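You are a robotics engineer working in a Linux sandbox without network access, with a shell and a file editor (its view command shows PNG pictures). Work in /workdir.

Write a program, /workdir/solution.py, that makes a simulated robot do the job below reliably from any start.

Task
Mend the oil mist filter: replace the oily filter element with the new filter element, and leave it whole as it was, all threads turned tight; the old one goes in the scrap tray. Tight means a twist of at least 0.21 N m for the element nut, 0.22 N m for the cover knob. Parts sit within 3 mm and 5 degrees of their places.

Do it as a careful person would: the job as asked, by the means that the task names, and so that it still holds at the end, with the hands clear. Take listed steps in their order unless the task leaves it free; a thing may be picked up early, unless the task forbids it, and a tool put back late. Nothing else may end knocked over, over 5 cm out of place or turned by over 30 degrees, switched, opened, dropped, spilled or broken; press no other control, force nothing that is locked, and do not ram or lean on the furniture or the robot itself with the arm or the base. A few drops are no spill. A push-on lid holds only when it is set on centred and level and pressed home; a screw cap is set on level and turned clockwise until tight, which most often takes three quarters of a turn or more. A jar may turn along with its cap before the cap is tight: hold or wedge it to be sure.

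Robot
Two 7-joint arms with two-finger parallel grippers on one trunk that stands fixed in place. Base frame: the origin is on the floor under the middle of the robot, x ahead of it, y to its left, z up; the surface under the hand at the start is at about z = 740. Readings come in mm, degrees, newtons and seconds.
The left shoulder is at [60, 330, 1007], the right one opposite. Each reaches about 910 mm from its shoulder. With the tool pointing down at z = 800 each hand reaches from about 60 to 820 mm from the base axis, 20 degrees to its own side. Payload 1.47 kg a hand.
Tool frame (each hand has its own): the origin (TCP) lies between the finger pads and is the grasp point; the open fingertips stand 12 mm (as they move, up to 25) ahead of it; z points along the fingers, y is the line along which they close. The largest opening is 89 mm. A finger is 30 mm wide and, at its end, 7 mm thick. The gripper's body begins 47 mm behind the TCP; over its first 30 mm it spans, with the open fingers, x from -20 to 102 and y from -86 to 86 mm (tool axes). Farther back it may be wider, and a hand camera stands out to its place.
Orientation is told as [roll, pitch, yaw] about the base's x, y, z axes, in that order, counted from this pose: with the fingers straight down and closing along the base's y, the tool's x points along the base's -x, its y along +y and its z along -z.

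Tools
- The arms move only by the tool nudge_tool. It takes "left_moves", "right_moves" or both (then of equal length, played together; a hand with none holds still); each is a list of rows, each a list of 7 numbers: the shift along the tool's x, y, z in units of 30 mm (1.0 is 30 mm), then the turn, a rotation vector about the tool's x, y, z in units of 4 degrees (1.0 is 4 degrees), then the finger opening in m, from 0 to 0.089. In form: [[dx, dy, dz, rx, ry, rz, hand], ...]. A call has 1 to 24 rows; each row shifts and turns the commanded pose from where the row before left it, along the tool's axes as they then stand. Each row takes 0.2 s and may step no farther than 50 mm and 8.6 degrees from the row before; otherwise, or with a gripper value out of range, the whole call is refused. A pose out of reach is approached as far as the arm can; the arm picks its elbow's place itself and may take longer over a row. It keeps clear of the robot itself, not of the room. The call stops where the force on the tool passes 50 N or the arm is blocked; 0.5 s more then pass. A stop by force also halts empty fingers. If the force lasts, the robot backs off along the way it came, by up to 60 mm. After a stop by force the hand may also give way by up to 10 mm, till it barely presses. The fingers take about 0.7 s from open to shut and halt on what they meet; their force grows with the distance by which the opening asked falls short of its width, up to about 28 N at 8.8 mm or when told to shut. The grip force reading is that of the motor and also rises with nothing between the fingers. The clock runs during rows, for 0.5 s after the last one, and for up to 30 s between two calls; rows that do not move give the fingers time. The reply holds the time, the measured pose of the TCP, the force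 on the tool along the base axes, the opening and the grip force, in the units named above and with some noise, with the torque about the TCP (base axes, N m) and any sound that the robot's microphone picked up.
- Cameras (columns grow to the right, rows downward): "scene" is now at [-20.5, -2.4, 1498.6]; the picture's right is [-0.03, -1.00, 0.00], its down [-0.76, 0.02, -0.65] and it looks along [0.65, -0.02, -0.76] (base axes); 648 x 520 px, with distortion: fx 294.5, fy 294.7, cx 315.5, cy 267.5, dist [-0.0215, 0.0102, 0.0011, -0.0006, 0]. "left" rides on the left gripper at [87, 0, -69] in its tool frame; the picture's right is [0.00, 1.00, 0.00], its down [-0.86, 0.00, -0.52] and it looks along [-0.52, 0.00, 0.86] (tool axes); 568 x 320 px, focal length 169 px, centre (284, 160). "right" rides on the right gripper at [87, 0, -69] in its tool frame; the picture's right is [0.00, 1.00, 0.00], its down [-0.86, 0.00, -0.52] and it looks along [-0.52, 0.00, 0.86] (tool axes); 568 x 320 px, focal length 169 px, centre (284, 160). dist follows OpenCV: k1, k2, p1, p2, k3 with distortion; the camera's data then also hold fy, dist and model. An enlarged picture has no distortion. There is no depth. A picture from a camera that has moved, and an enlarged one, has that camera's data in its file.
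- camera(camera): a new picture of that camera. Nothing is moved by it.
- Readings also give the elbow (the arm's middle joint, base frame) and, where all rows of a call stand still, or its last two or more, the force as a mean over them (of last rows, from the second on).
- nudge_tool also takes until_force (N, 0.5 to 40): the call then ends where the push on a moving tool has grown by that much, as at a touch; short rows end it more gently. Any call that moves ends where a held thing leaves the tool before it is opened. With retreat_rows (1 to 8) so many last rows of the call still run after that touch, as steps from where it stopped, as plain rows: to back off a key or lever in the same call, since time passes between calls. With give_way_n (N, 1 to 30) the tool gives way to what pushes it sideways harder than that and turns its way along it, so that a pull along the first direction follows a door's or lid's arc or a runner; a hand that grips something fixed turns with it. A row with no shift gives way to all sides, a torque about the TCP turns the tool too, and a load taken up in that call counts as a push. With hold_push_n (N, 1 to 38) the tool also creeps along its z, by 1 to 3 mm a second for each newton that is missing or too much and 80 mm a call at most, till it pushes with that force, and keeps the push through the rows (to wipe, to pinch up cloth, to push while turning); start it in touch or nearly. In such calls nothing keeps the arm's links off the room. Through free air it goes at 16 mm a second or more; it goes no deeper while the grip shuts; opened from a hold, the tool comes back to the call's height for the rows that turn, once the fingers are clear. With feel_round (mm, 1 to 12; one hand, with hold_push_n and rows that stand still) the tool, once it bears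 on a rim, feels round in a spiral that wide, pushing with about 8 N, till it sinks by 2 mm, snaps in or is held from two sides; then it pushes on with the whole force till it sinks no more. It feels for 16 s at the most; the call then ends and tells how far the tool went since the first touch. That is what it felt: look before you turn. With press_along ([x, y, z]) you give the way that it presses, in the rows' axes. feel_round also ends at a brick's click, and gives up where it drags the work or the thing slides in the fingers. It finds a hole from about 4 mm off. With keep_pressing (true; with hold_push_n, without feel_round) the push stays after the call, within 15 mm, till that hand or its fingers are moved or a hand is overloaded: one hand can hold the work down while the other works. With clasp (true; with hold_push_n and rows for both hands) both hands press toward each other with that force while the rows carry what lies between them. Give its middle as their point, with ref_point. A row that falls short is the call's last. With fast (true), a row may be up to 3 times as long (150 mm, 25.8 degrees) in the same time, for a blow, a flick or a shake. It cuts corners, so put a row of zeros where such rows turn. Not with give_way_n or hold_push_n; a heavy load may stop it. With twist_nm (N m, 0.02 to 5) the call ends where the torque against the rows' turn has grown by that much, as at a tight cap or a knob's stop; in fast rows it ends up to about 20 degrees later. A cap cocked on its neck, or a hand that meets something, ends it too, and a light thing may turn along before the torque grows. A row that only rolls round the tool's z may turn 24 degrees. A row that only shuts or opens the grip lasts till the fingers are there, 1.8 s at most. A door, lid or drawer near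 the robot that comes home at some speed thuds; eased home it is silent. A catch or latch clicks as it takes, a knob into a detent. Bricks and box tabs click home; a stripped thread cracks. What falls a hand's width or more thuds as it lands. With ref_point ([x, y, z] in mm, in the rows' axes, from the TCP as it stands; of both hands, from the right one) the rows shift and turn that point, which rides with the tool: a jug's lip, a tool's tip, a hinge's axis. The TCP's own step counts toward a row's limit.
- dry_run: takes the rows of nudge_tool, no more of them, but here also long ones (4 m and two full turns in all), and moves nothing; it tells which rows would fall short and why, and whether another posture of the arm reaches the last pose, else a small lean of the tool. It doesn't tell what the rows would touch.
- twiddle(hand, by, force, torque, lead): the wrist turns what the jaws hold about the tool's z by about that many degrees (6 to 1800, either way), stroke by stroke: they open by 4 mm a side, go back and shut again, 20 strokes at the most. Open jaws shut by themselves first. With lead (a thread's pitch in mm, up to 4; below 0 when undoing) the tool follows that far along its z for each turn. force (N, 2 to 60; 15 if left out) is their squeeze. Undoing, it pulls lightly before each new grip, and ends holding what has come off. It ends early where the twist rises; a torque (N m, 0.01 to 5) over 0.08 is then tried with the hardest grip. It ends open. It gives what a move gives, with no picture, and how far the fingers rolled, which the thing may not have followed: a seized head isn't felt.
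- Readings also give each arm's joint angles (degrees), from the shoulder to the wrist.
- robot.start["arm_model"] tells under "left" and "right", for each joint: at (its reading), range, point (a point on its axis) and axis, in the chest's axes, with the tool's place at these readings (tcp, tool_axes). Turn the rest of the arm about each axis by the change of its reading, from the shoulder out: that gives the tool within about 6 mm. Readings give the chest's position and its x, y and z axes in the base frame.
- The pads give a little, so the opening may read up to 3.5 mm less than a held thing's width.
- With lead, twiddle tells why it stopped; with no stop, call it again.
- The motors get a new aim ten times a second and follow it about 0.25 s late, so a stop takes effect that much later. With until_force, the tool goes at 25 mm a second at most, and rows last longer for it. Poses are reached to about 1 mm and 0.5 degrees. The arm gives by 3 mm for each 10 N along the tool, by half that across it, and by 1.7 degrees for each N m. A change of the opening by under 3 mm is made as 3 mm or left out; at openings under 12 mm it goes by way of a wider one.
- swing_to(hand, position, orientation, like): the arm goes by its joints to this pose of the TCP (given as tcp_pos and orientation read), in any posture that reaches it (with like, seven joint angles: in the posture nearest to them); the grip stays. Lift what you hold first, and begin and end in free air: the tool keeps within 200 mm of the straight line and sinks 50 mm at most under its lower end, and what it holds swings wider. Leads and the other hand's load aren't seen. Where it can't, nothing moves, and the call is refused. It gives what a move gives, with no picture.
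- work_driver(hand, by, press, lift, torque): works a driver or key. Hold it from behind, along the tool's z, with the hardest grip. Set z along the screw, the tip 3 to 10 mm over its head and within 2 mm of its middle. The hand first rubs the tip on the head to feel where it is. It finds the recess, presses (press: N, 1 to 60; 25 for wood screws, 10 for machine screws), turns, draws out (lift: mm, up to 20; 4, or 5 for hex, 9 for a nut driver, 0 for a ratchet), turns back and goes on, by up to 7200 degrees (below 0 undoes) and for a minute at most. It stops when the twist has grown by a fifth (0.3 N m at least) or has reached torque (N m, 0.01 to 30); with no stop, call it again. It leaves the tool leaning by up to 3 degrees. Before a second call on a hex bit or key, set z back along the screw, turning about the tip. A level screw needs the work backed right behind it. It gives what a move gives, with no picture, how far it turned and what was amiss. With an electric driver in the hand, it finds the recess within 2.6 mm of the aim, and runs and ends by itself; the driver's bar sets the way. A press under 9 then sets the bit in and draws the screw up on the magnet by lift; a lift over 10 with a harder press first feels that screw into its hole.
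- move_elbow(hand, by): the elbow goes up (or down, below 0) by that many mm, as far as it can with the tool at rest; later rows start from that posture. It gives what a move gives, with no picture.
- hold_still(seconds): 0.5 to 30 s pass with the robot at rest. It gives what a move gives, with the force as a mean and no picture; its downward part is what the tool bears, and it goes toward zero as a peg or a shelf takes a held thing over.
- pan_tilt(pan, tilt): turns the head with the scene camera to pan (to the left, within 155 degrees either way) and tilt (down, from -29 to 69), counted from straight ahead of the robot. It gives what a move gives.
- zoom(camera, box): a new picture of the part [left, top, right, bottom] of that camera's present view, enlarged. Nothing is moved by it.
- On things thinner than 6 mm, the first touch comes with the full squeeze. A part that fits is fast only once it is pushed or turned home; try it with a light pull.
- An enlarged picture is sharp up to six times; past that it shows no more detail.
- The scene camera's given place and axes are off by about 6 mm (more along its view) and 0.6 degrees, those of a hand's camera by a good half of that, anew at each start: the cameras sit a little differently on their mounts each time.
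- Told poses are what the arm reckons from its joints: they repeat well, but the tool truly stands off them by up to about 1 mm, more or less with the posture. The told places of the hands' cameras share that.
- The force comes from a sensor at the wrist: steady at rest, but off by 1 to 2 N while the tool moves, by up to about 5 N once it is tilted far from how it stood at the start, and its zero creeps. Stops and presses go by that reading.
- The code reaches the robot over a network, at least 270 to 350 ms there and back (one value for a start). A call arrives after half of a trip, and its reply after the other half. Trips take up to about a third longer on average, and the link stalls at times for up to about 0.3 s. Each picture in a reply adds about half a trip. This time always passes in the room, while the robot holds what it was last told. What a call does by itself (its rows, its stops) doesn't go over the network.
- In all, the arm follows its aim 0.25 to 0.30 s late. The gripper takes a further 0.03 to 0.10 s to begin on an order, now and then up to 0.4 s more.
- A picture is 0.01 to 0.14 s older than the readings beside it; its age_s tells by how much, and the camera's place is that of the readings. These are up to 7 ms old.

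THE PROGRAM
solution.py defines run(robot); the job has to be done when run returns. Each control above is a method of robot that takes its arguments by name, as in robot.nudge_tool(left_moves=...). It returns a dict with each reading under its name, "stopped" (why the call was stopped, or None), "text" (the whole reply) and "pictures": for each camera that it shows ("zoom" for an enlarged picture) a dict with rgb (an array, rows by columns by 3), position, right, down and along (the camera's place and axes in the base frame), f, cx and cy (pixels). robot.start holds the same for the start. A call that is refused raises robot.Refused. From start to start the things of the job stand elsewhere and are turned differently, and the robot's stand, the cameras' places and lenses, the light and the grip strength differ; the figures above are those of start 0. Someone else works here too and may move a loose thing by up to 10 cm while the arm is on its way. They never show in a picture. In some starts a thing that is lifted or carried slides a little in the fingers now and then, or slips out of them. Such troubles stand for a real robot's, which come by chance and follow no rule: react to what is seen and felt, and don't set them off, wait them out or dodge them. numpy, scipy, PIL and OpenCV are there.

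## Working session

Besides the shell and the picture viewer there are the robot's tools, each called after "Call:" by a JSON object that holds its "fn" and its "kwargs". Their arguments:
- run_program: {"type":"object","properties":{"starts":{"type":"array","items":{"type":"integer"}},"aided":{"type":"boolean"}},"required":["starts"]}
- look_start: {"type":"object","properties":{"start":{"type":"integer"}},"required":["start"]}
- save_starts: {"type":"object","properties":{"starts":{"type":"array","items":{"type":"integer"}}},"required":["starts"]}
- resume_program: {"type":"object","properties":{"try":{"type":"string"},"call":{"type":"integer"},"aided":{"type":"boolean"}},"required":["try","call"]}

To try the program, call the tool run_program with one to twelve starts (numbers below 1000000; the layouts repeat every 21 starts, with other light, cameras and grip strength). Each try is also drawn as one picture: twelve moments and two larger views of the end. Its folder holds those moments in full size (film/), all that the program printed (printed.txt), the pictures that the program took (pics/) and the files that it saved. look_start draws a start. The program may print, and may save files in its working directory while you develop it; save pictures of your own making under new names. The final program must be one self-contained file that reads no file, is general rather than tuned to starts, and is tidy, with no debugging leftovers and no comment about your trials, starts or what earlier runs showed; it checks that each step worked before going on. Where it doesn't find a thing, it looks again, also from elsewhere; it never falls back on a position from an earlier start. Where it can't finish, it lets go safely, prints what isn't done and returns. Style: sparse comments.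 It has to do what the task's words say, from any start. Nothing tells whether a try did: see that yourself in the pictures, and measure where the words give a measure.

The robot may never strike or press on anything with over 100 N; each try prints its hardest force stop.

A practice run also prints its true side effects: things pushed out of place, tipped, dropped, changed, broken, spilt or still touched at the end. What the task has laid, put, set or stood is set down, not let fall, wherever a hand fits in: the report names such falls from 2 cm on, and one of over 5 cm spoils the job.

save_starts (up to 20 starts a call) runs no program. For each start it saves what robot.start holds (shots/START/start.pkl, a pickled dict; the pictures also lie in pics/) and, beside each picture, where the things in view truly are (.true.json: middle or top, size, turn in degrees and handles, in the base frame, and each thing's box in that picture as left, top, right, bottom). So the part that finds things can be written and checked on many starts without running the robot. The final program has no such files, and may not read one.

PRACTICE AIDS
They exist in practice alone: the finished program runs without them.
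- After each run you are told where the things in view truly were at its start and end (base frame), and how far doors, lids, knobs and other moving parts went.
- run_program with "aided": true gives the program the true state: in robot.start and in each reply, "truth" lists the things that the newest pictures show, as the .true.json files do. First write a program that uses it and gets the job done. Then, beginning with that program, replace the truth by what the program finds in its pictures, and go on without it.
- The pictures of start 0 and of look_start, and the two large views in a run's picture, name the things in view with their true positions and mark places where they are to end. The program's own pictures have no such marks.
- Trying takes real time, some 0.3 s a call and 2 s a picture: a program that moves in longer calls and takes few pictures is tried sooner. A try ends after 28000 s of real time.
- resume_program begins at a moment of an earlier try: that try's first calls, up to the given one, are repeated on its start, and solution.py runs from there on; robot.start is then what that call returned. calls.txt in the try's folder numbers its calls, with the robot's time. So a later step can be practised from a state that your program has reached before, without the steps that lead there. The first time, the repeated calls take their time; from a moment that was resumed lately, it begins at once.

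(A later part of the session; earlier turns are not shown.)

View /workdir/runs/033_start63018/film.png

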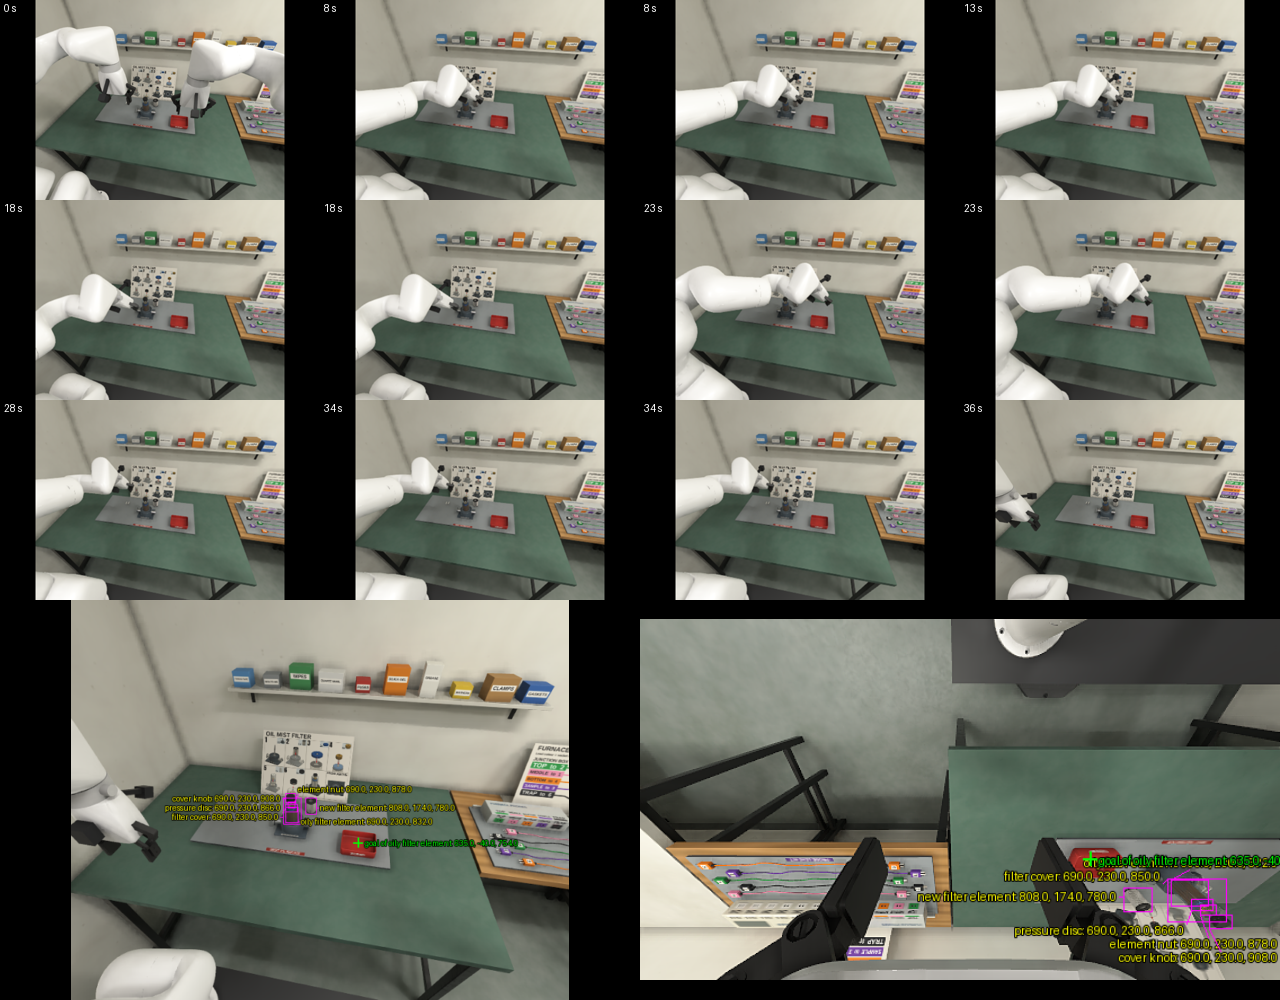

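```bash
cd /workdir; cat src/a_head.py src/b_parts.py src/c_view.py
```

```text
"""Replaces the element of the oil mist filter. Lengths are in mm, angles in degrees, poses in the base frame."""
from collections import defaultdict, namedtuple
from contextlib import suppress
from functools import cache, cached_property

import cv2
import numpy as np
from scipy.optimize import least_squares
from scipy.spatial.transform import Rotation as Rot

UP = np.array([0.0, 0.0, 1.0])
TABLE, BOARD, BOARD_DEPTH = 740.0, 750.0, 330.0

Pose = namedtuple('Pose', 'centre axis')
Tool = namedtuple('Tool', 'at axes')
Grasp = namedtuple('Grasp', 'tool grip gap')


class Trouble(Exception):
    """A step did not work."""


class Slipped(Trouble):
    """The hand has lost what it held."""


class Stuck(Trouble):
    """A part cannot be found or reached, so trying again is of no use."""


def norm(v):
    return np.linalg.norm(v, axis=-1)


def unit(v):
    return v / (norm(v)[..., None] + 1e-9)


def turn(axis, angle):
    return Rot.from_rotvec(np.multiply(axis, angle), degrees=True).as_matrix()


def angle_between(a, b):
    return np.degrees(np.arccos(np.clip(a @ b, -1, 1)))


def turn_onto(a, b):
    return turn(unit(np.cross(a, b)), angle_between(a, b))


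def heading(angle):
    angle = np.radians(angle)
    return np.stack([np.cos(angle), np.sin(angle), np.zeros_like(angle)], -1)


def bearing_of(v):
    return np.degrees(np.arctan2(v[..., 1], v[..., 0]))


def wrap(angle):
    return (angle + 180) % 360 - 180


def grid(*ranges):
    return np.stack(np.meshgrid(*ranges, indexing='ij'), -1).reshape(-1, len(ranges))


BENCH = grid(np.arange(200.0, 1000, 2.5), np.arange(-500.0, 800, 2.5), [0.0]).reshape(320, 520, 3)


# The elevations of the eye from which a circle on a turned part can be seen.
TOP, FOOT, SIDE, ANY = (-90, 180), (-180, 90), (-65, 65), (-180, 180)
TOP_FACE, FOOT_FACE, BOSS = (25, 155), (-155, -25), (-180, 22)

# Bounds of log brightness, log red/green and log blue/green, all against the grey board.
COLOURS = {
    'black': ((-9, -0.42), (-0.15, 0.13), (-0.13, 0.11)),
    'blue': ((-9, 9), (-9, -0.12), (0.2, 9)),
    'brass': ((-9, 9), (-0.08, 0.32), (-9, -0.22)),
    'brown': ((-9, 0), (0.25, 0.7), (-9, -0.22)),
    'pale': ((-0.5, 9), (-0.12, 0.13), (-0.2, 0.08)),
    'red': ((-9, 9), (0.4, 9), (-0.25, 0.4)),
    'green': ((-9, 9), (-9, -0.1), (-9, 0.05)),
    'grey': ((-1.2, 0.5), (-0.11, 0.11), (-0.11, 0.11)),
}


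class Shape:
    """A turned shape: its circular edges, straight walls and painted circles, with heights counted from its middle."""

    def __init__(self, rings, walls=(), paint=()):
        self.rings, self.walls, self.paint = list(rings), list(walls), list(paint)

    def marks(self, step):
        """Rows of radius, height, bearing, lowest and highest eye, side of a wall (or 0) and colour (or -1)."""
        rows = []
        for r, h, seen, *colour in self.rings + self.paint:
            n = max(6, int(2 * np.pi * r / step / (2 if colour else 1)))
            shade = list(COLOURS).index(colour[0]) if colour else -1
            rows += [(r, h, (k + 0.5) * 2 * np.pi / n, *np.radians(seen), 0, shade) for k in range(n)]
        for r, low, high in self.walls:
            n = max(1, round((high - low) / step))
            rows += [(r, low + (k + 0.5) * (high - low) / n, 0, -4, 4, side, -1) for k in range(n) for side in (-1, 1)]
        return np.array(rows, np.float32).T

    def raised(self, by):
        return Shape([(r, h + by, seen) for r, h, seen in self.rings], [(r, a + by, b + by) for r, a, b in self.walls],
                     [(r, h + by, seen, colour) for r, h, seen, colour in self.paint])

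    def __add__(self, other):
        return Shape(self.rings + other.rings, self.walls + other.walls, self.paint + other.paint)


def element_shape(pleats):
    return Shape([(22.6, 30, TOP), (22.6, -30, FOOT), (9.7, 30, TOP_FACE), (9.7, -30, FOOT_FACE), (21.5, 26, SIDE),
                  (21.5, -26, SIDE), (10, -30, (91, 107)), (10, 30, (-107, -91))], [(22.5, -30, 30)],
                 [(17, 30, TOP_FACE, 'black'), (17, -30, FOOT_FACE, 'black'),
                  (21, 12, SIDE, pleats), (21, 0, SIDE, pleats), (21, -12, SIDE, pleats)])


KNOB_SHAPE = Shape([(16.4, 10.4, (-60, 65)), (16.4, 10.4, (120, 180)), (17.6, 8.5, (85, 120)), (17.2, -6, FOOT),
                    (17.4, 2, (-45, 45)), (8.3, -10.5, BOSS), (3.6, -10.5, FOOT_FACE)], [(17.6, -6, 9)],
                   [(11, 10.5, TOP_FACE, 'black'), (13, -6.5, FOOT_FACE, 'black'), (17, 2, SIDE, 'black')])
NUT_SHAPE = Shape([(13.6, 8, TOP), (4.7, 8, TOP_FACE), (13.6, -4, FOOT), (7.5, -8, BOSS), (4.7, -8, FOOT_FACE)],
                  [(13.8, -4, 8)], [(9, 8, TOP_FACE, 'brass'), (11, -4, FOOT_FACE, 'brass'), (13.5, 2, SIDE, 'brass')])
DISC_SHAPE = Shape([(21.3, 3.7, TOP), (5.8, 3.7, TOP_FACE), (21.5, -3.7, FOOT), (5.8, -3.7, FOOT_FACE)], [(22, -4, 4)],
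                   [(14, 4, TOP_FACE, 'blue'), (14, -4, FOOT_FACE, 'blue'), (22, 0, SIDE, 'blue')])
COVER_SHAPE = Shape([(28.7, 45.5, ANY), (26, 45.5, (70, 125)), (3.7, 48, (70, 110)), (34, -48, FOOT), (33.5, -44, TOP),
                     (26, -48, FOOT_FACE), (26, -48, (91, 115)), (29.8, -48, (91, 115))], [(29, -42, 46)])
HOUSING_SHAPE = Shape([(45.8, 57, TOP), (36.5, 58, TOP_FACE)])
ROD_SHAPE = Shape([(2.6, 157, TOP)], [(3, 138, 156)])
FILTER_SHAPE = (HOUSING_SHAPE + KNOB_SHAPE.raised(158.5)
                + Shape([(21.5, 120, TOP)], [(29, 60, 146)], [(19, 120, ANY, 'blue')]))
ROD_TOP, PITCH, STROKE = 157.0, 1.0, 300
LEAD = PITCH * STROKE / 360
TIGHT = 0.235


class Part:
    """A part of the filter. Fitted, its middle is `seat` over the board; `thread` is the length that it screws down.

    It is worked with the TCP `hold` over its middle and the fingers upright, or leaning by at least `tilt`.
    A match that scores over `sure` leaves no doubt that it is seen.
    """

    def __init__(self, name, shape, radius, half, seat, tilt, hold, thread=0, symmetric=False, sure=0.39):
        self.name, self.shape, self.radius, self.half, self.seat = name, shape, radius, half, seat
        self.tilt, self.hold, self.thread, self.symmetric, self.sure = tilt, hold, thread, symmetric, sure
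        self.girth = max(radius, *(ring[0] for ring in shape.rings))
        self.size = np.hypot(radius, half)
        self.gap = 2 * self.girth + 16
        self.overlap = half + 22 - hold

    def depth(self, rise):
        """How far its lowest point lies under its middle, given the upward share of its axis."""
        return self.half * np.abs(rise) + self.girth * np.sqrt(np.maximum(1 - np.square(rise), 0))


KNOB = Part('cover knob', KNOB_SHAPE, 18, 10.5, 158.5, 0, 16.7, thread=6)
COVER = Part('filter cover', COVER_SHAPE, 29, 48, 100, 20, 30, sure=0.31)
NUT = Part('element nut', NUT_SHAPE, 14, 8, 128, 0, 19.7, thread=7)
DISC = Part('pressure disc', DISC_SHAPE, 22, 4, 116, 0, 20.9, symmetric=True)
OLD = Part('oily element', element_shape('brown'), 23, 30, 82, 30, 29, symmetric=True)
NEW = Part('new element', element_shape('pale'), 23, 30, 82, 20, 31, symmetric=True)


class View:
    """A picture with its camera. The mount is the camera's error of place and aim; the white is the board's colour."""

    def __init__(self, picture, mount, white):
        self.rgb = np.asarray(picture['rgb'], np.float32)
        self.told_at = np.array(picture['position'], float)
        self.told_axes = Rot.from_matrix(np.array([picture[k] for k in ('right', 'down', 'along')]).T).as_matrix()
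        self.f, self.mid = picture['f'], np.array([picture['cx'], picture['cy']], float)
        self.white = white
        self.blind = np.zeros(self.rgb.shape[:2], np.uint8)
        self.cues = {}
        self.correct(mount)

    def correct(self, mount):
        self.at = self.told_at + self.told_axes @ mount[:3]
        self.axes = self.told_axes @ turn(mount[3:], 1)

    def project(self, points):
        v = (points - self.at) @ self.axes
        return v[..., :2] / np.maximum(v[..., 2:], 1.0) * self.f + self.mid - 0.5

    def scale(self, point):
        return self.f / max((point - self.at) @ self.axes[:, 2], 20.0)

    def hull(self, points):
        return cv2.convexHull(np.clip(self.project(points), -9999, 9999).astype(np.int32))

    def hide(self, points):
        cv2.fillConvexPoly(self.blind, self.hull(points), 1)

    def pixels(self, uv):
        """The row and column of each place, and whether the picture shows the room there."""
        height, width = self.blind.shape
        col = np.clip(uv[..., 0] + 0.5, 0, width - 1).astype(np.int32)
        row = np.clip(uv[..., 1] + 0.5, 0, height - 1).astype(np.int32)
        return row, col, (col > 1) & (row > 1) & (col < width - 2) & (row < height - 2) & (self.blind[row, col] == 0)

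    @cached_property
    def smooth(self):
        return cv2.GaussianBlur(self.rgb, (0, 0), 1.0)

    def sample(self, uv):
        uv = uv.astype(np.float32)
        return cv2.remap(self.smooth, uv[..., 0], uv[..., 1], cv2.INTER_LINEAR, borderMode=cv2.BORDER_REPLICATE)

    @cached_property
    def colours(self):
        r, g, b = np.log((self.smooth + 4) / (self.white + 4)).transpose(2, 0, 1)
        features = ((r + g + b) / 3, 0.25), (r - g, 0.1), (b - g, 0.1)
        return {name: np.prod([np.clip(0.5 + np.minimum(x - low, high - x) / soft, 0, 1)
                               for (x, soft), (low, high) in zip(features, bounds)], 0).astype(np.float32)
                for name, bounds in COLOURS.items()}

    def cue_maps(self, slack):
        """Edge evidence in eight directions, spread over the slack (pixels) and less in clutter; then the colours."""
        slack = int(np.clip(round(slack), 1, 12))
        if slack not in self.cues:
            shade = np.log(cv2.GaussianBlur(self.rgb, (0, 0), 0.6 + 0.12 * slack) + 25)
            gx, gy = cv2.Sobel(shade, -1, 1, 0), cv2.Sobel(shade, -1, 0, 1)
            slope = np.array([norm(gx * np.sin(a) - gy * np.cos(a)) for a in np.arange(8) * np.pi / 8], np.float32)
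            edges = np.maximum(slope - np.roll(slope, 4, 0), 0) ** 2
            edges /= edges + (2.5 * np.median(slope[:, ::4, ::4]) + 0.02) ** 2
            edges *= (slope.max(0) / (cv2.dilate(slope.max(0), np.ones((3, 3))) + 1e-6)) ** 3
            pad = cv2.getStructuringElement(cv2.MORPH_ELLIPSE, (slack + 1 | 1,) * 2)
            edges = np.array([cv2.GaussianBlur(cv2.dilate(e, pad), (0, 0), 0.4 + 0.25 * slack) for e in edges])
            clutter = cv2.GaussianBlur(edges.mean(0), (0, 0), 6 + 3 * slack)
            self.cues[slack] = np.concatenate([edges - clutter, list(self.colours.values())])
        return self.cues[slack]


def outline(marks, centres, axes, eye):
    """For each pose: the points of the marks, their tangents, and whether they show to the eye."""
    r, h, bearing, low, high, side, _ = marks
    to_eye = (eye - centres).astype(np.float32)
    axes = axes.astype(np.float32)
    above = (to_eye * axes).sum(-1, keepdims=True)
    radial = to_eye - above * axes + np.float32([1e-3, 2e-3, 3e-3])
    away = norm(radial)[:, None]
    frame = np.stack([unit(radial), np.cross(axes, unit(radial)), axes], 1)
    wall = side != 0
    bearing = bearing + side * np.arccos(np.minimum(r / away, 1))
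    c, s = np.cos(bearing), np.sin(bearing)
    elevation = np.arctan2(above - h, away * c - r)
    shows = (elevation >= low) & (elevation <= high) & (~wall | (away > 1.2 * r))
    points = np.stack([r * c, r * s, h + 0 * c], -1) @ frame + centres[:, None].astype(np.float32)
    return points, np.stack([-s * ~wall, c * ~wall, wall + 0 * c], -1) @ frame, shows


def tally(view, marks, centres, axes, slack, scale):
    """For each pose and each of the view's cues: how much of it is found under the marks, and how much was sought."""
    maps, colour = view.cue_maps(2 * slack * scale), marks[6].astype(np.int32)
    points, tangents, shows = outline(marks, centres, axes, view.at)
    uv = view.project(points)
    run = view.project(points + tangents) - uv
    direction = np.round(np.arctan2(run[..., 1], run[..., 0]) * (8 / np.pi)).astype(np.int32) % 8
    cue, (row, col, in_view) = np.where(colour < 0, direction, 8 + colour), view.pixels(uv)
    weight = shows * np.where(colour < 0, norm(run) / scale, 1) * np.where(in_view, 1, 0.25)
    slots = (cue + len(maps) * np.arange(len(cue))[:, None]).ravel()
    return np.array([np.bincount(slots, amount.ravel(), len(cue) * len(maps)).reshape(len(cue), -1)
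                     for amount in (maps[cue, row, col] * in_view * weight, weight)])


def match(views, shape, centres, axes, slack, step=8.0, all_round=False):
    """How well the pictures bear out the shape in each pose, from 0 to 1; edges may be off by the slack.

    Judged all round, the direction with the fewest edges counts for half, which rules out long straight things.
    """
    marks = shape.marks(step)
    scales = [view.scale(np.median(centres, 0)) for view in views]
    paint, scores = 8 + np.unique(marks[6][marks[6] >= 0]).astype(int), []
    blend = np.cos(np.subtract.outer(range(8), range(8)) * np.pi / 8) ** 4
    for k in range(0, len(centres), 2000):
        found, sought = sum(tally(view, marks, centres[k:k + 2000], axes[k:k + 2000], slack, scale)
                            for view, scale in zip(views, scales))
        edges = found[:, :8].sum(1) / (sought[:, :8].sum(1) + 1e-6)
        if all_round:
            edges = (edges + (found[:, :8] @ blend / (sought[:, :8] @ blend + 1e-6)).min(1)) / 2
        scores.append(edges * np.prod(0.25 + 0.75 * (found[:, paint] + 1.6) / (sought[:, paint] + 2), 1))
    return np.concatenate(scores)


def find_edges(view, uv, normal, reach):
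    """Along each normal, the offset (pixels) of the likeliest edge within reach, and its strength from 0 to 1."""
    steps = np.arange(-np.ceil(reach) - 2, np.ceil(reach) + 2.1, 0.5)
    along = np.stack([-normal[:, 1], normal[:, 0]], -1)
    line = uv[:, None] + normal[:, None] * steps[None, :, None]
    shade = sum(view.sample(line + k * along[:, None]) for k in (-2.0, 0.0, 2.0)) / 3
    slope = norm(shade[:, 4:] - shade[:, :-4])
    steps = steps[2:-2]
    strength = slope / (slope + 3.0 + 0.02 * shade.mean((1, 2))[:, None])
    peak = np.zeros_like(slope, bool)
    peak[:, 1:-1] = (slope[:, 1:-1] >= slope[:, :-2]) & (slope[:, 1:-1] > slope[:, 2:])
    best = np.argmax(peak * (0.02 * np.log1p(slope) + strength) * np.exp(-0.35 * (steps / reach) ** 2), 1)
    best = np.clip(best, 1, len(steps) - 2)
    row = np.arange(len(uv))
    a, b, c = slope[row, best - 1], slope[row, best], slope[row, best + 1]
    shift = np.clip(0.25 * (a - c) / np.minimum(a - 2 * b + c, -1e-6), -0.5, 0.5)
    return steps[best] + shift, strength[row, best] * peak[row, best]


def fit_edges(views, shape, place, start, spread, reaches=(2.5, 1.8, 1.2, 0.8), usual=0.0):
    """Fits the numbers that place() makes a pose of, near their usual values, so that the outline lies on edges."""
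    marks = shape.marks(1.5)
    marks = marks[:, marks[6] < 0]
    x = np.array(start, float)
    for reach in reaches:
        centre, axis = place(x)
        found = []
        for view in views:
            points, tangents, shows = (a[0] for a in outline(marks, centre[None], axis[None], view.at))
            uv, scale = view.project(points), view.scale(centre)
            run = view.project(points + 0.2 * tangents) - uv
            keep = shows & view.pixels(uv)[2]
            if keep.sum() > 10:
                uv, run = uv[keep], run[keep]
                normal = unit(run[:, ::-1] * [1, -1])
                shift, strength = find_edges(view, uv, normal, max(reach * scale, 1.5))
                weight = strength ** 2 * np.minimum(norm(run) * 5 / scale, 1)
                soft = np.full(len(uv), np.hypot(0.15 + 0.2 * reach, 0.6 / scale))
                found.append((view, points[keep] - centre, uv + normal * shift[:, None], normal / scale, weight, soft))
        if not found:
            break
        weight, soft = (np.concatenate([f[k] for f in found]) for k in (4, 5))

        def misses(y):
            c, a = place(y)
            lean = turn_onto(axis, a)
            return np.concatenate([((v.project(c + off @ lean.T) - uv) * n).sum(1) for v, off, uv, n, *_ in found])

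        prior = 8.0 / np.square(spread)
        for _ in range(4):
            miss = misses(x)
            slope = np.array([misses(x + d) - miss for d in 0.05 * np.eye(len(x))]) / 0.05
            pull = slope * weight / (1 + (miss / soft) ** 2) ** 2 / soft ** 2
            x = x - np.linalg.solve(pull @ slope.T + np.diag(prior), pull @ miss + prior * (x - usual))
    return x
```

```bash
cd /workdir; cat src/d_find.py src/g_bench.py
```

```text
def best_upright(views, shape, centre, reach, slack):
    """The best matching place for an upright shape at the centre's height and within reach of it, with its score."""
    span = np.arange(-reach, reach + 0.1, slack)
    centres = centre + grid(span, span, [0.0])
    scores = match(views, shape, centres, np.tile(UP, (len(centres), 1)), slack, min(3 + 2 * slack, 8))
    return centres[scores.argmax()], scores.max()


def score_of(views, shape, pose, all_round=False):
    return float(match(views, shape, pose.centre[None], pose.axis[None], 0.8, 3.0, all_round)[0])


def calibrate(views, filter_at):
    """Finds the filter's place and the camera's mount from views of the knob taken all round it."""
    knob = filter_at + KNOB.seat * UP
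    seen = [v.project(best_upright([v], KNOB.shape, knob, 20, 1.0)[0] + KNOB.half * UP) for v in views]
    start, spread = np.r_[filter_at, np.zeros(6)], np.array([10, 10, 2, 4, 4, 4, 0.4, 0.4, 0.4])

    def place(x):
        for view in views:
            view.correct(x[3:])
        return Pose(x[:3], UP)

    def misses(x):
        top = place(x).centre + (KNOB.seat + KNOB.half) * UP
        errors = [(view.project(top) - uv) / view.scale(top) for view, uv in zip(views, seen)]
        return np.concatenate([*errors, (x - start) / spread])

    x = least_squares(misses, start, loss='soft_l1').x
    shape = KNOB.shape.raised(KNOB.seat) + HOUSING_SHAPE
    x = fit_edges(views, shape, place, x, spread, (3, 2.5, 2, 1.5, 1, 0.8), start)
    knob = Pose(place(x).centre + KNOB.seat * UP, UP)
    return x[:3], x[3:], min(score_of([v], KNOB.shape, knob) for v in views)


def evolve(views, part, centres, axes, floor, slacks):
    """Breeds the best of the given poses into ever better ones, none of them under the floor."""
    rng = np.random.default_rng(0)
    for slack in slacks:
        centres[:, 2] = np.maximum(centres[:, 2], floor(centres) + part.depth(axes[:, 2]) - 3)
        best = np.argsort(-match(views, part.shape, centres, axes, slack, 3 + 1.5 * slack, True))[:60].repeat(40)
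        stray = rng.uniform(0, slack, (len(best), 1)) * (np.arange(len(best)) % 40 > 0)[:, None]
        centres = centres[best] + stray * rng.normal(size=(len(best), 3))
        axes = unit(axes[best] + stray * 1.5 / part.size * rng.normal(size=(len(best), 3)))
    return fit_pose(views, part.shape, Pose(centres[0], axes[0]))


def fit_pose(views, shape, pose, shift=(3, 3, 3), lean=5.0):
    """Refines a pose, which is expected to be right within the given shifts and lean."""
    across = turn_onto(UP, pose.axis * np.copysign(1, pose.axis[2]))[:, :2]

    def place(x):
        return Pose(pose.centre + x[:3], turn(across @ x[3:], 1) @ pose.axis)

    return place(fit_edges(views, shape, place, np.zeros(5), np.r_[shift, lean, lean]))


def fit_grip(view, part, tool, grip):
    """How the part lies in the fingers. Only clear evidence counts for a slide, and clearer still for a twist."""
    pitch = pitch_of(grip)
    ways = np.array([pitched(pitch + 90), grip.axis])

    def slid(x):
        return Pose(grip.centre + x[..., :2] @ ways, pitched(pitch + x[..., 2]))

    def place(x):
        return Pose(tool.at + slid(x).centre @ tool.axes.T, slid(x).axis @ tool.axes.T)

    twists = [-24, -18, -13, -9, -6, -3, 0, 3, 6, 9, 13, 18, 24]
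    slides = grid(np.arange(-14, 14.1), np.arange(-max(round(part.overlap), 14), 8.1), twists)
    odd = np.abs(slides) > [1.5, 1.5, 1]
    scores = match([view], part.shape, *place(slides), 0.8, 4.0) * (1 - odd @ [0.08, 0.1, 0.12] - 0.004 * norm(slides))
    best, spread = slides[scores.argmax()], np.where(odd[scores.argmax()], 2, [1, 0.5, 0.4])
    x = fit_edges([view], part.shape, place, best, spread, (1.2, 0.8, 0.5), best)
    return slid(x) if score_of([view], part.shape, place(x)) > 0.15 else grip


def board_colour(view):
    """The colour of the grey board: that of most of the bench in front of the robot that is not green."""
    row, col, in_view = view.pixels(view.project(grid(np.arange(480, 800, 8.0), np.arange(-150, 450, 8.0), [BOARD])))
    rgb = view.smooth[row[in_view], col[in_view]]
    return np.median(rgb[rgb[:, 1] < 0.53 * (rgb[:, 0] + rgb[:, 2])], 0)


def plan_view(view, values, z):
    """The values that the picture has over the bench's map at this height; 0 where it shows nothing."""
    row, col, in_view = view.pixels(view.project(BENCH + z * UP))
    return values[row, col] * in_view


def patches(mask):
    """The outlines of a map's patches in the base frame, the largest first."""
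    mask = cv2.morphologyEx(mask.astype(np.uint8), cv2.MORPH_CLOSE, np.ones((3, 3)))
    mask = cv2.morphologyEx(mask, cv2.MORPH_OPEN, np.ones((5, 5)))
    contours, _ = cv2.findContours(mask, cv2.RETR_EXTERNAL, cv2.CHAIN_APPROX_NONE)
    contours = sorted(contours, key=cv2.contourArea, reverse=True)
    return [BENCH[c[:, 0, 1], c[:, 0, 0], :2].astype(np.float32) for c in contours]


class Box:
    """An upright box round the given outline, with its longer side first."""

    def __init__(self, points, low, high):
        middle, (a, b), yaw = cv2.minAreaRect(points)
        self.centre = np.array([*middle, (low + high) / 2])
        self.half = np.array([max(a, b), min(a, b), high - low]) / 2
        self.axes = turn(UP, yaw if a > b else yaw + 90)

    def corners(self, margin=0.0):
        return self.centre + (grid((-1, 1), (-1, 1), (-1, 1)) * (self.half + margin)) @ self.axes.T

    def outside(self, points):
        """How far the points lie outside the box's ground plan."""
        return (np.abs((points - self.centre) @ self.axes) - self.half)[..., :2].max(-1)


def find_tray(view):
    red = view.colours['red']
    for points in patches(np.minimum(plan_view(view, red, BOARD + 2), plan_view(view, red, BOARD + 35)) > 0.5):
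        tray = Box(points, BOARD, BOARD + 35)
        if norm(tray.half[:2] - [63, 48]) < 12:
            return tray
    return None


def find_board(view, filter_at):
    """The board, with its axes to the left and to the back. Its far side merges with the leaflet and is reckoned."""
    for points in patches((plan_view(view, view.colours['grey'], BOARD) > 0.5) & (BENCH[..., 0] < filter_at[0] + 110)):
        board = Box(points, TABLE, BOARD)
        if board.outside(filter_at) < 0 and board.half[0] > 250:
            board.axes[:, :2] *= np.sign([board.axes[1, 0], board.axes[0, 1]])
            board.centre += (BOARD_DEPTH / 2 - board.half[1]) * board.axes[:, 1]
            board.half[1] = BOARD_DEPTH / 2
            return board
    return None


def find_bare(view):
    """Where the bench's map shows bare board or table."""
    rough = norm(cv2.morphologyEx(np.log(view.smooth + 25), cv2.MORPH_GRADIENT, np.ones((3, 3))))
    return plan_view(view, (rough < 0.13) & (np.maximum(view.colours['grey'], view.colours['green']) > 0.3), BOARD)


def resting_poses(view, part, floor, count):
    """The likeliest poses, well apart, of the part standing or lying on the given points of the floor."""
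    lying = heading(np.arange(0, 180, 12 if part.size > 30 else 20))
    ways = [(part.half, UP), (part.half, -UP)] + [(part.girth, axis) for axis in lying]
    tints = [view.colours[mark[3]] for mark in part.shape.paint] or [np.ones_like(view.blind)]
    tinted = cv2.dilate(np.max(tints, 0), np.ones((9, 9))) > 0.5
    centres, axes = [], []
    for height, axis in ways:
        row, col, in_view = view.pixels(view.project(floor + height * UP))
        centres.append(floor[in_view & tinted[row, col]] + height * UP)
        axes.append(np.tile(axis, (len(centres[-1]), 1)))
    centres, axes = np.vstack(centres), np.vstack(axes)
    scores = match([view], part.shape, centres, axes, 2.5, part.size / 5, True) if len(centres) else np.zeros(1)
    poses = []
    while len(poses) < count and scores.max() > 0.05:
        poses.append(Pose(centres[scores.argmax()], axes[scores.argmax()]))
        scores[norm(centres - poses[-1].centre) < part.size] = 0
    return poses


def any_pose(views, part, near, bench):
    """The best pose of the part: on its seat, or on the first view's line of sight to a point."""
    rng, count, sight = np.random.default_rng(0), 12000, views[0].at - near
    poses = [fit_pose(views, part.shape, bench.seat(part, part.thread))]
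    top = BOARD + 215 if norm((near - bench.filter_at)[:2]) < 110 else BOARD + 70
    for low, high in ((0.97, 1), (0.5, 0.97), (0, 0.5)):
        centres = near + (rng.uniform(TABLE, top, (count, 1)) - near[2]) * sight / sight[2]
        centres += rng.normal(size=(count, 3)) * part.size * [0.3, 0.3, 0]
        rise = rng.uniform(low, high, (count, 1))
        axes = rise * UP + np.sqrt(1 - rise ** 2) * heading(rng.uniform(0, 360, count))
        poses.append(evolve(views, part, centres, axes, bench.support, (5.0, 4.0, 3.0, 2.0, 1.4, 1.0, 1.0)))
        if not part.symmetric:
            centre, axis = poses[-1]
            centres, flipped = centre + np.linspace(-8, 8, 100)[:, None] * axis, np.tile(-axis, (100, 1))
            poses.append(evolve(views, part, centres, flipped, bench.support, (2.0, 1.4, 1.0, 1.0)))
    return max(poses, key=lambda pose: way_up_score(views, part, pose))


def way_up_score(views, part, pose):
    """The score of a pose, with more weight on the boss under a knob or nut where that should be in sight."""
    score = score_of(views, part.shape, pose, True)
    boss = Shape([ring for ring in part.shape.rings if ring[2] == BOSS])
    if boss.rings and any(unit(v.at - pose.centre) @ pose.axis < 0.1 for v in views):
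        score += score_of(views, boss, pose) - 0.2
    return score


def map_cells(points):
    cells = np.round((points[..., :2] - BENCH[0, 0, :2]) / 2.5).astype(np.int32)
    return np.clip(cells[..., 0], 0, BENCH.shape[0] - 1), np.clip(cells[..., 1], 0, BENCH.shape[1] - 1)


def clearance(relief, tool, points):
    """How far the tool could sink before one of its points meets the relief."""
    points = tool.at + points @ tool.axes.T
    return (points[:, 2] - relief[map_cells(points)]).min()


def taut(heights):
    """The indices at which a string drawn over the heights touches them."""
    corners = [0]
    while corners[-1] < len(heights) - 1:
        gains = heights[corners[-1] + 1:] - heights[corners[-1]]
        steps = np.arange(1, len(gains) + 1)
        corners.append(corners[-1] + steps[np.argmax((gains - 1) / steps + steps * 1e-6)])
    return corners


class Bench:
    """What is known of the bench. A part that is in the hand or lost has no pose."""

    def __init__(self, filter_at, board, tray, bare):
        self.filter_at, self.board, self.tray, self.bare = filter_at, board, tray, bare
        self.poses = {part: self.seat(part) for part in (OLD, DISC, NUT, COVER, KNOB)}

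    def seat(self, part, rise=0.0):
        return Pose(self.filter_at + (part.seat + rise) * UP, UP)

    def rise(self, part):
        return self.poses[part].centre[2] - self.seat(part).centre[2]

    def on_rod(self, pose):
        return norm((pose.centre - self.filter_at)[:2]) < 7 and abs(pose.axis[2]) > 0.96

    def in_tray(self, pose):
        return self.tray.outside(pose.centre) < -15 and pose.centre[2] < BOARD + 45

    def stack(self):
        return [part for part, pose in self.poses.items() if self.on_rod(pose)]

    def beside(self, part):
        return [other for other, pose in self.poses.items() if other is not part and not self.on_rod(pose)
                and not self.in_tray(pose) and norm(pose.centre - self.poses[part].centre) < 130]

    def move_filter(self, to):
        for part in self.stack():
            self.poses[part] = Pose(self.poses[part].centre + to - self.filter_at, self.poses[part].axis)
        self.filter_at = to

    def floor(self, points):
        return np.select([self.tray.outside(points) < 0, self.board.outside(points) < 0], [BOARD + 4, BOARD], TABLE)

    def support(self, points):
        """The lowest that a part can rest at these points: the floor, or the top of the housing."""
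        return np.where(norm((points - self.filter_at)[..., :2]) < 30, BOARD + 52, self.floor(points))

    def perches(self):
        """Points all over the table, well off the walls, on top of whatever is there."""
        points = self.board.centre + grid(np.arange(-580, 580, 4.0), np.arange(-420, 300, 4.0), [0]) @ self.board.axes.T
        points[:, 2] = self.relief()[map_cells(points)]
        return points

    def stands(self, part, pose):
        return pose.axis[2] > 0.99 and abs(pose.centre[2] - part.half - self.floor(pose.centre)) < 5

    def relief(self, without=None, margin=0):
        """The height of everything on the bench's map, widened by the margin."""
        along, across = np.moveaxis((BENCH - self.filter_at) @ self.board.axes[:, :2], -1, 0)
        left, back = np.moveaxis((BENCH - self.board.centre) @ self.board.axes[:, :2], -1, 0)
        away, wall = np.hypot(along, across), self.tray.outside(BENCH)
        board, bars = self.board.outside(BENCH) < 3, (np.abs(left - 200) < 19) & (np.abs(back - 70) < 18)
        plate, ports = (np.abs(along) < 56) & (np.abs(across) < 58), (np.abs(along) < 79) & (np.abs(across) < 23)
        leaflet = np.minimum(1.3 * (back - self.board.half[1]) + 5, 265)
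        relief = np.full(away.shape, TABLE, np.float32)
        for where, height in ((board, 0), (bars, 10), (np.abs(left) < 235, leaflet),
                              (wall < 0, 4), (np.abs(wall + 1) < 6, 36),
                              (plate, 11), (ports, 54), (away < 48, 59), (away < 7, ROD_TOP)):
            relief = np.maximum(relief, np.where(where, BOARD + height, TABLE))
        for part, pose in self.poses.items():
            if part is not without:
                rims, mask = cylinder(pose, part.girth + 1, part.half), np.zeros(away.shape, np.uint8)
                cv2.fillConvexPoly(mask, cv2.convexHull(np.stack(map_cells(rims)[::-1], -1)), 1)
                relief = np.maximum(relief, mask * rims[:, 2].max())
        return cv2.dilate(relief, cv2.getStructuringElement(cv2.MORPH_ELLIPSE, (2 * int(margin / 2.5) + 1,) * 2))

    def space(self, without=None):
        """How much bare floor there is around each point of the bench's map."""
        free = self.bare & (self.relief(without) <= self.floor(BENCH) + 1)
        return 2.5 * cv2.distanceTransform(free.astype(np.uint8), cv2.DIST_L2, 5)

    def free_spots(self, room):
        """Points of bare floor with that much room around them, and a cost for each."""
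        space = self.space()[::8, ::8]
        spots = BENCH[::8, ::8][space > room]
        spots[:, 2] = self.floor(spots)
        cost = norm(spots - self.filter_at) / 15 + 20 * (spots[:, 2] < BOARD)
        cost += np.maximum(45 - space[space > room], 0) / 3
        for centre, wanted in [(self.filter_at, 140)] + [(pose.centre, 100) for pose in self.poses.values()]:
            cost += np.maximum(wanted - norm((spots - centre)[:, :2]), 0)
        return spots, cost

    def mask(self, view, part, wide):
        """Blinds the view to what could be mistaken for the part, and returns it."""
        for other, pose in self.poses.items():
            if other is not part and not self.on_rod(pose):
                view.hide(cylinder(pose, other.girth + 3, other.half + 3))
        leaflet = np.vstack([grid((-230, 230), (20, 230), (0,)), grid((-230, 230), (150,), (260,))])
        view.hide(self.board.centre + (leaflet + [0, self.board.half[1], 0]) @ self.board.axes.T)
        if part is COVER and wide:
            view.hide(self.tray.corners(6))
            view.hide(cylinder(Pose(self.filter_at + 20 * UP, UP), 75, 20))
            cv2.polylines(view.blind, [view.hull(self.board.corners()[1::2])], True, 1, 9)
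        return view


def snapped(part, axis):
    """The axis, made exactly vertical if it nearly is."""
    axis = -axis if part.symmetric and axis[2] < 0 else axis
    return np.sign(axis[2]) * UP if abs(axis[2]) > 0.992 else axis


def upright_lean(pitch):
    """For a part held at this pitch: how far from upright it can best come to rest, and the hand's tilt for that."""
    lean, _, tilt = min((abs(lean), abs(wrap(pitch - lean) - 10), wrap(pitch - lean))
                        for lean in (0, -90, 90, 180) if -55 < wrap(pitch - lean) < 80)
    return lean, np.clip(tilt, -45, 66)


def grips_for(part, pitch, ups):
    """Grips at this pitch, each with a cost, that keep the hand over the part's lowest point for each way up."""
    axis, hand = pitched(pitch), hand_points(2 * part.radius)
    span = np.arange(-13, 14) * part.size / 14
    centres = grid(span, [0.0], span + 20)
    fits = centres[:, 2] - part.depth(axis[2]) > -42
    for up in ups:
        fits &= (hand @ up).min() - centres @ up + part.depth(axis @ up) > 1.5
    centres = centres[fits]
    _, low, high = part.shape.walls[0]
    line = centres[:, None] + np.arange(low + 0.5, high)[:, None] * axis
    inside = np.minimum(15 - np.abs(line[..., 0]), 18 - np.abs(line[..., 2] + 18 - tips(2 * part.radius)))
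    contact = np.clip(inside / 3, 0, 1).sum(1)
    cost = 2 * np.maximum(14 - contact, 0) + norm(centres - [0, 0, 10]) / 4
    return [(cost[k], Pose(centres[k], axis)) for k in np.flatnonzero(contact > 2)]


def grasps(arm, part, pose, working):
    """Ways to take the part as cost, tool and grip: the working grip, or any that help to set it upright."""
    found = []
    for axis in (pose.axis, -pose.axis) if part.symmetric and not working else (pose.axis,):
        frame = turn(UP, bearing_of(axis) if abs(axis[2]) < 1 else arm.bearing(pose.centre))
        frame = frame @ turn([0, 1, 0], angle_between(axis, UP))
        pitches = np.arange(-180, 180, 15) if not working else np.arange(part.tilt, 51, 10) if part.tilt else [0]
        for spin, pitch in grid(np.arange(0, 360, 15), pitches):
            axes = frame @ facing(spin, pitch)
            strain = arm.strain(Tool(pose.centre, axes))
            if axes[2, 2] > -0.42 or abs(axes[2, 1]) > 0.6 or strain == np.inf:
                continue
            lean, tilt = upright_lean(pitch)
            strain += 2 * lean + 30 * abs(axes[2, 1]) + (abs(tilt - 15) + abs(angle_between(axes[:, 0], UP) - 75)) / 5
            grips = [(0, working_grip(part, pitch))] if working else grips_for(part, pitch, (axes[2], pitched(tilt)))
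            found += [(strain + cost, holding(pose.centre, axes, grip), grip) for cost, grip in grips]
    return sorted(found, key=lambda grasp: grasp[0])


def drags(arm, part, pose, bench):
    """Ways to press the shut fingers on the part and draw it along a free lane, as start and end; the best first."""
    relief, space, hand = bench.relief(without=part), bench.space(part), hand_points(0)
    depth, lead, found = part.depth(pose.axis[2]), 9 * (part is DISC), []
    top = pose.centre + (part.half if abs(pose.axis[2]) > 0.8 else depth) * UP
    for way, spin, tilt in grid(np.arange(0, 360, 20), np.arange(-150, 151, 30), (-20, 0, 20, 40)):
        ahead, axes = heading(way), facing(arm.bearing(top) + spin, tilt)
        lane = top + grid(np.arange(15, 75, 5), (-0.4 * part.girth, 0.4 * part.girth)) @ [ahead, heading(way + 90)]
        heights = hand @ axes[2]
        at = top + lead * ahead - axes @ hand[heights < heights.min() + 1].mean(0)
        path = [Tool(at + along * ahead, axes) for along in (0, 20, 40, 60)]
        cost = arm.strain(path[0]) + arm.strain(path[-1]) + abs(tilt) / 5 - min(space[map_cells(lane[-1])], 50)
        cost += max(norm((lane[-1] - arm.shoulder)[:2]) - 550, 0) / 2
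        if cost < np.inf and relief[map_cells(lane)].max() < pose.centre[2] - depth + 5:
            found += [(cost, path[0], path[-1])] if all(clearance(relief, tool, hand) > 3 for tool in path) else []
    return [option[1:] for option in sorted(found, key=lambda option: option[0])]
```

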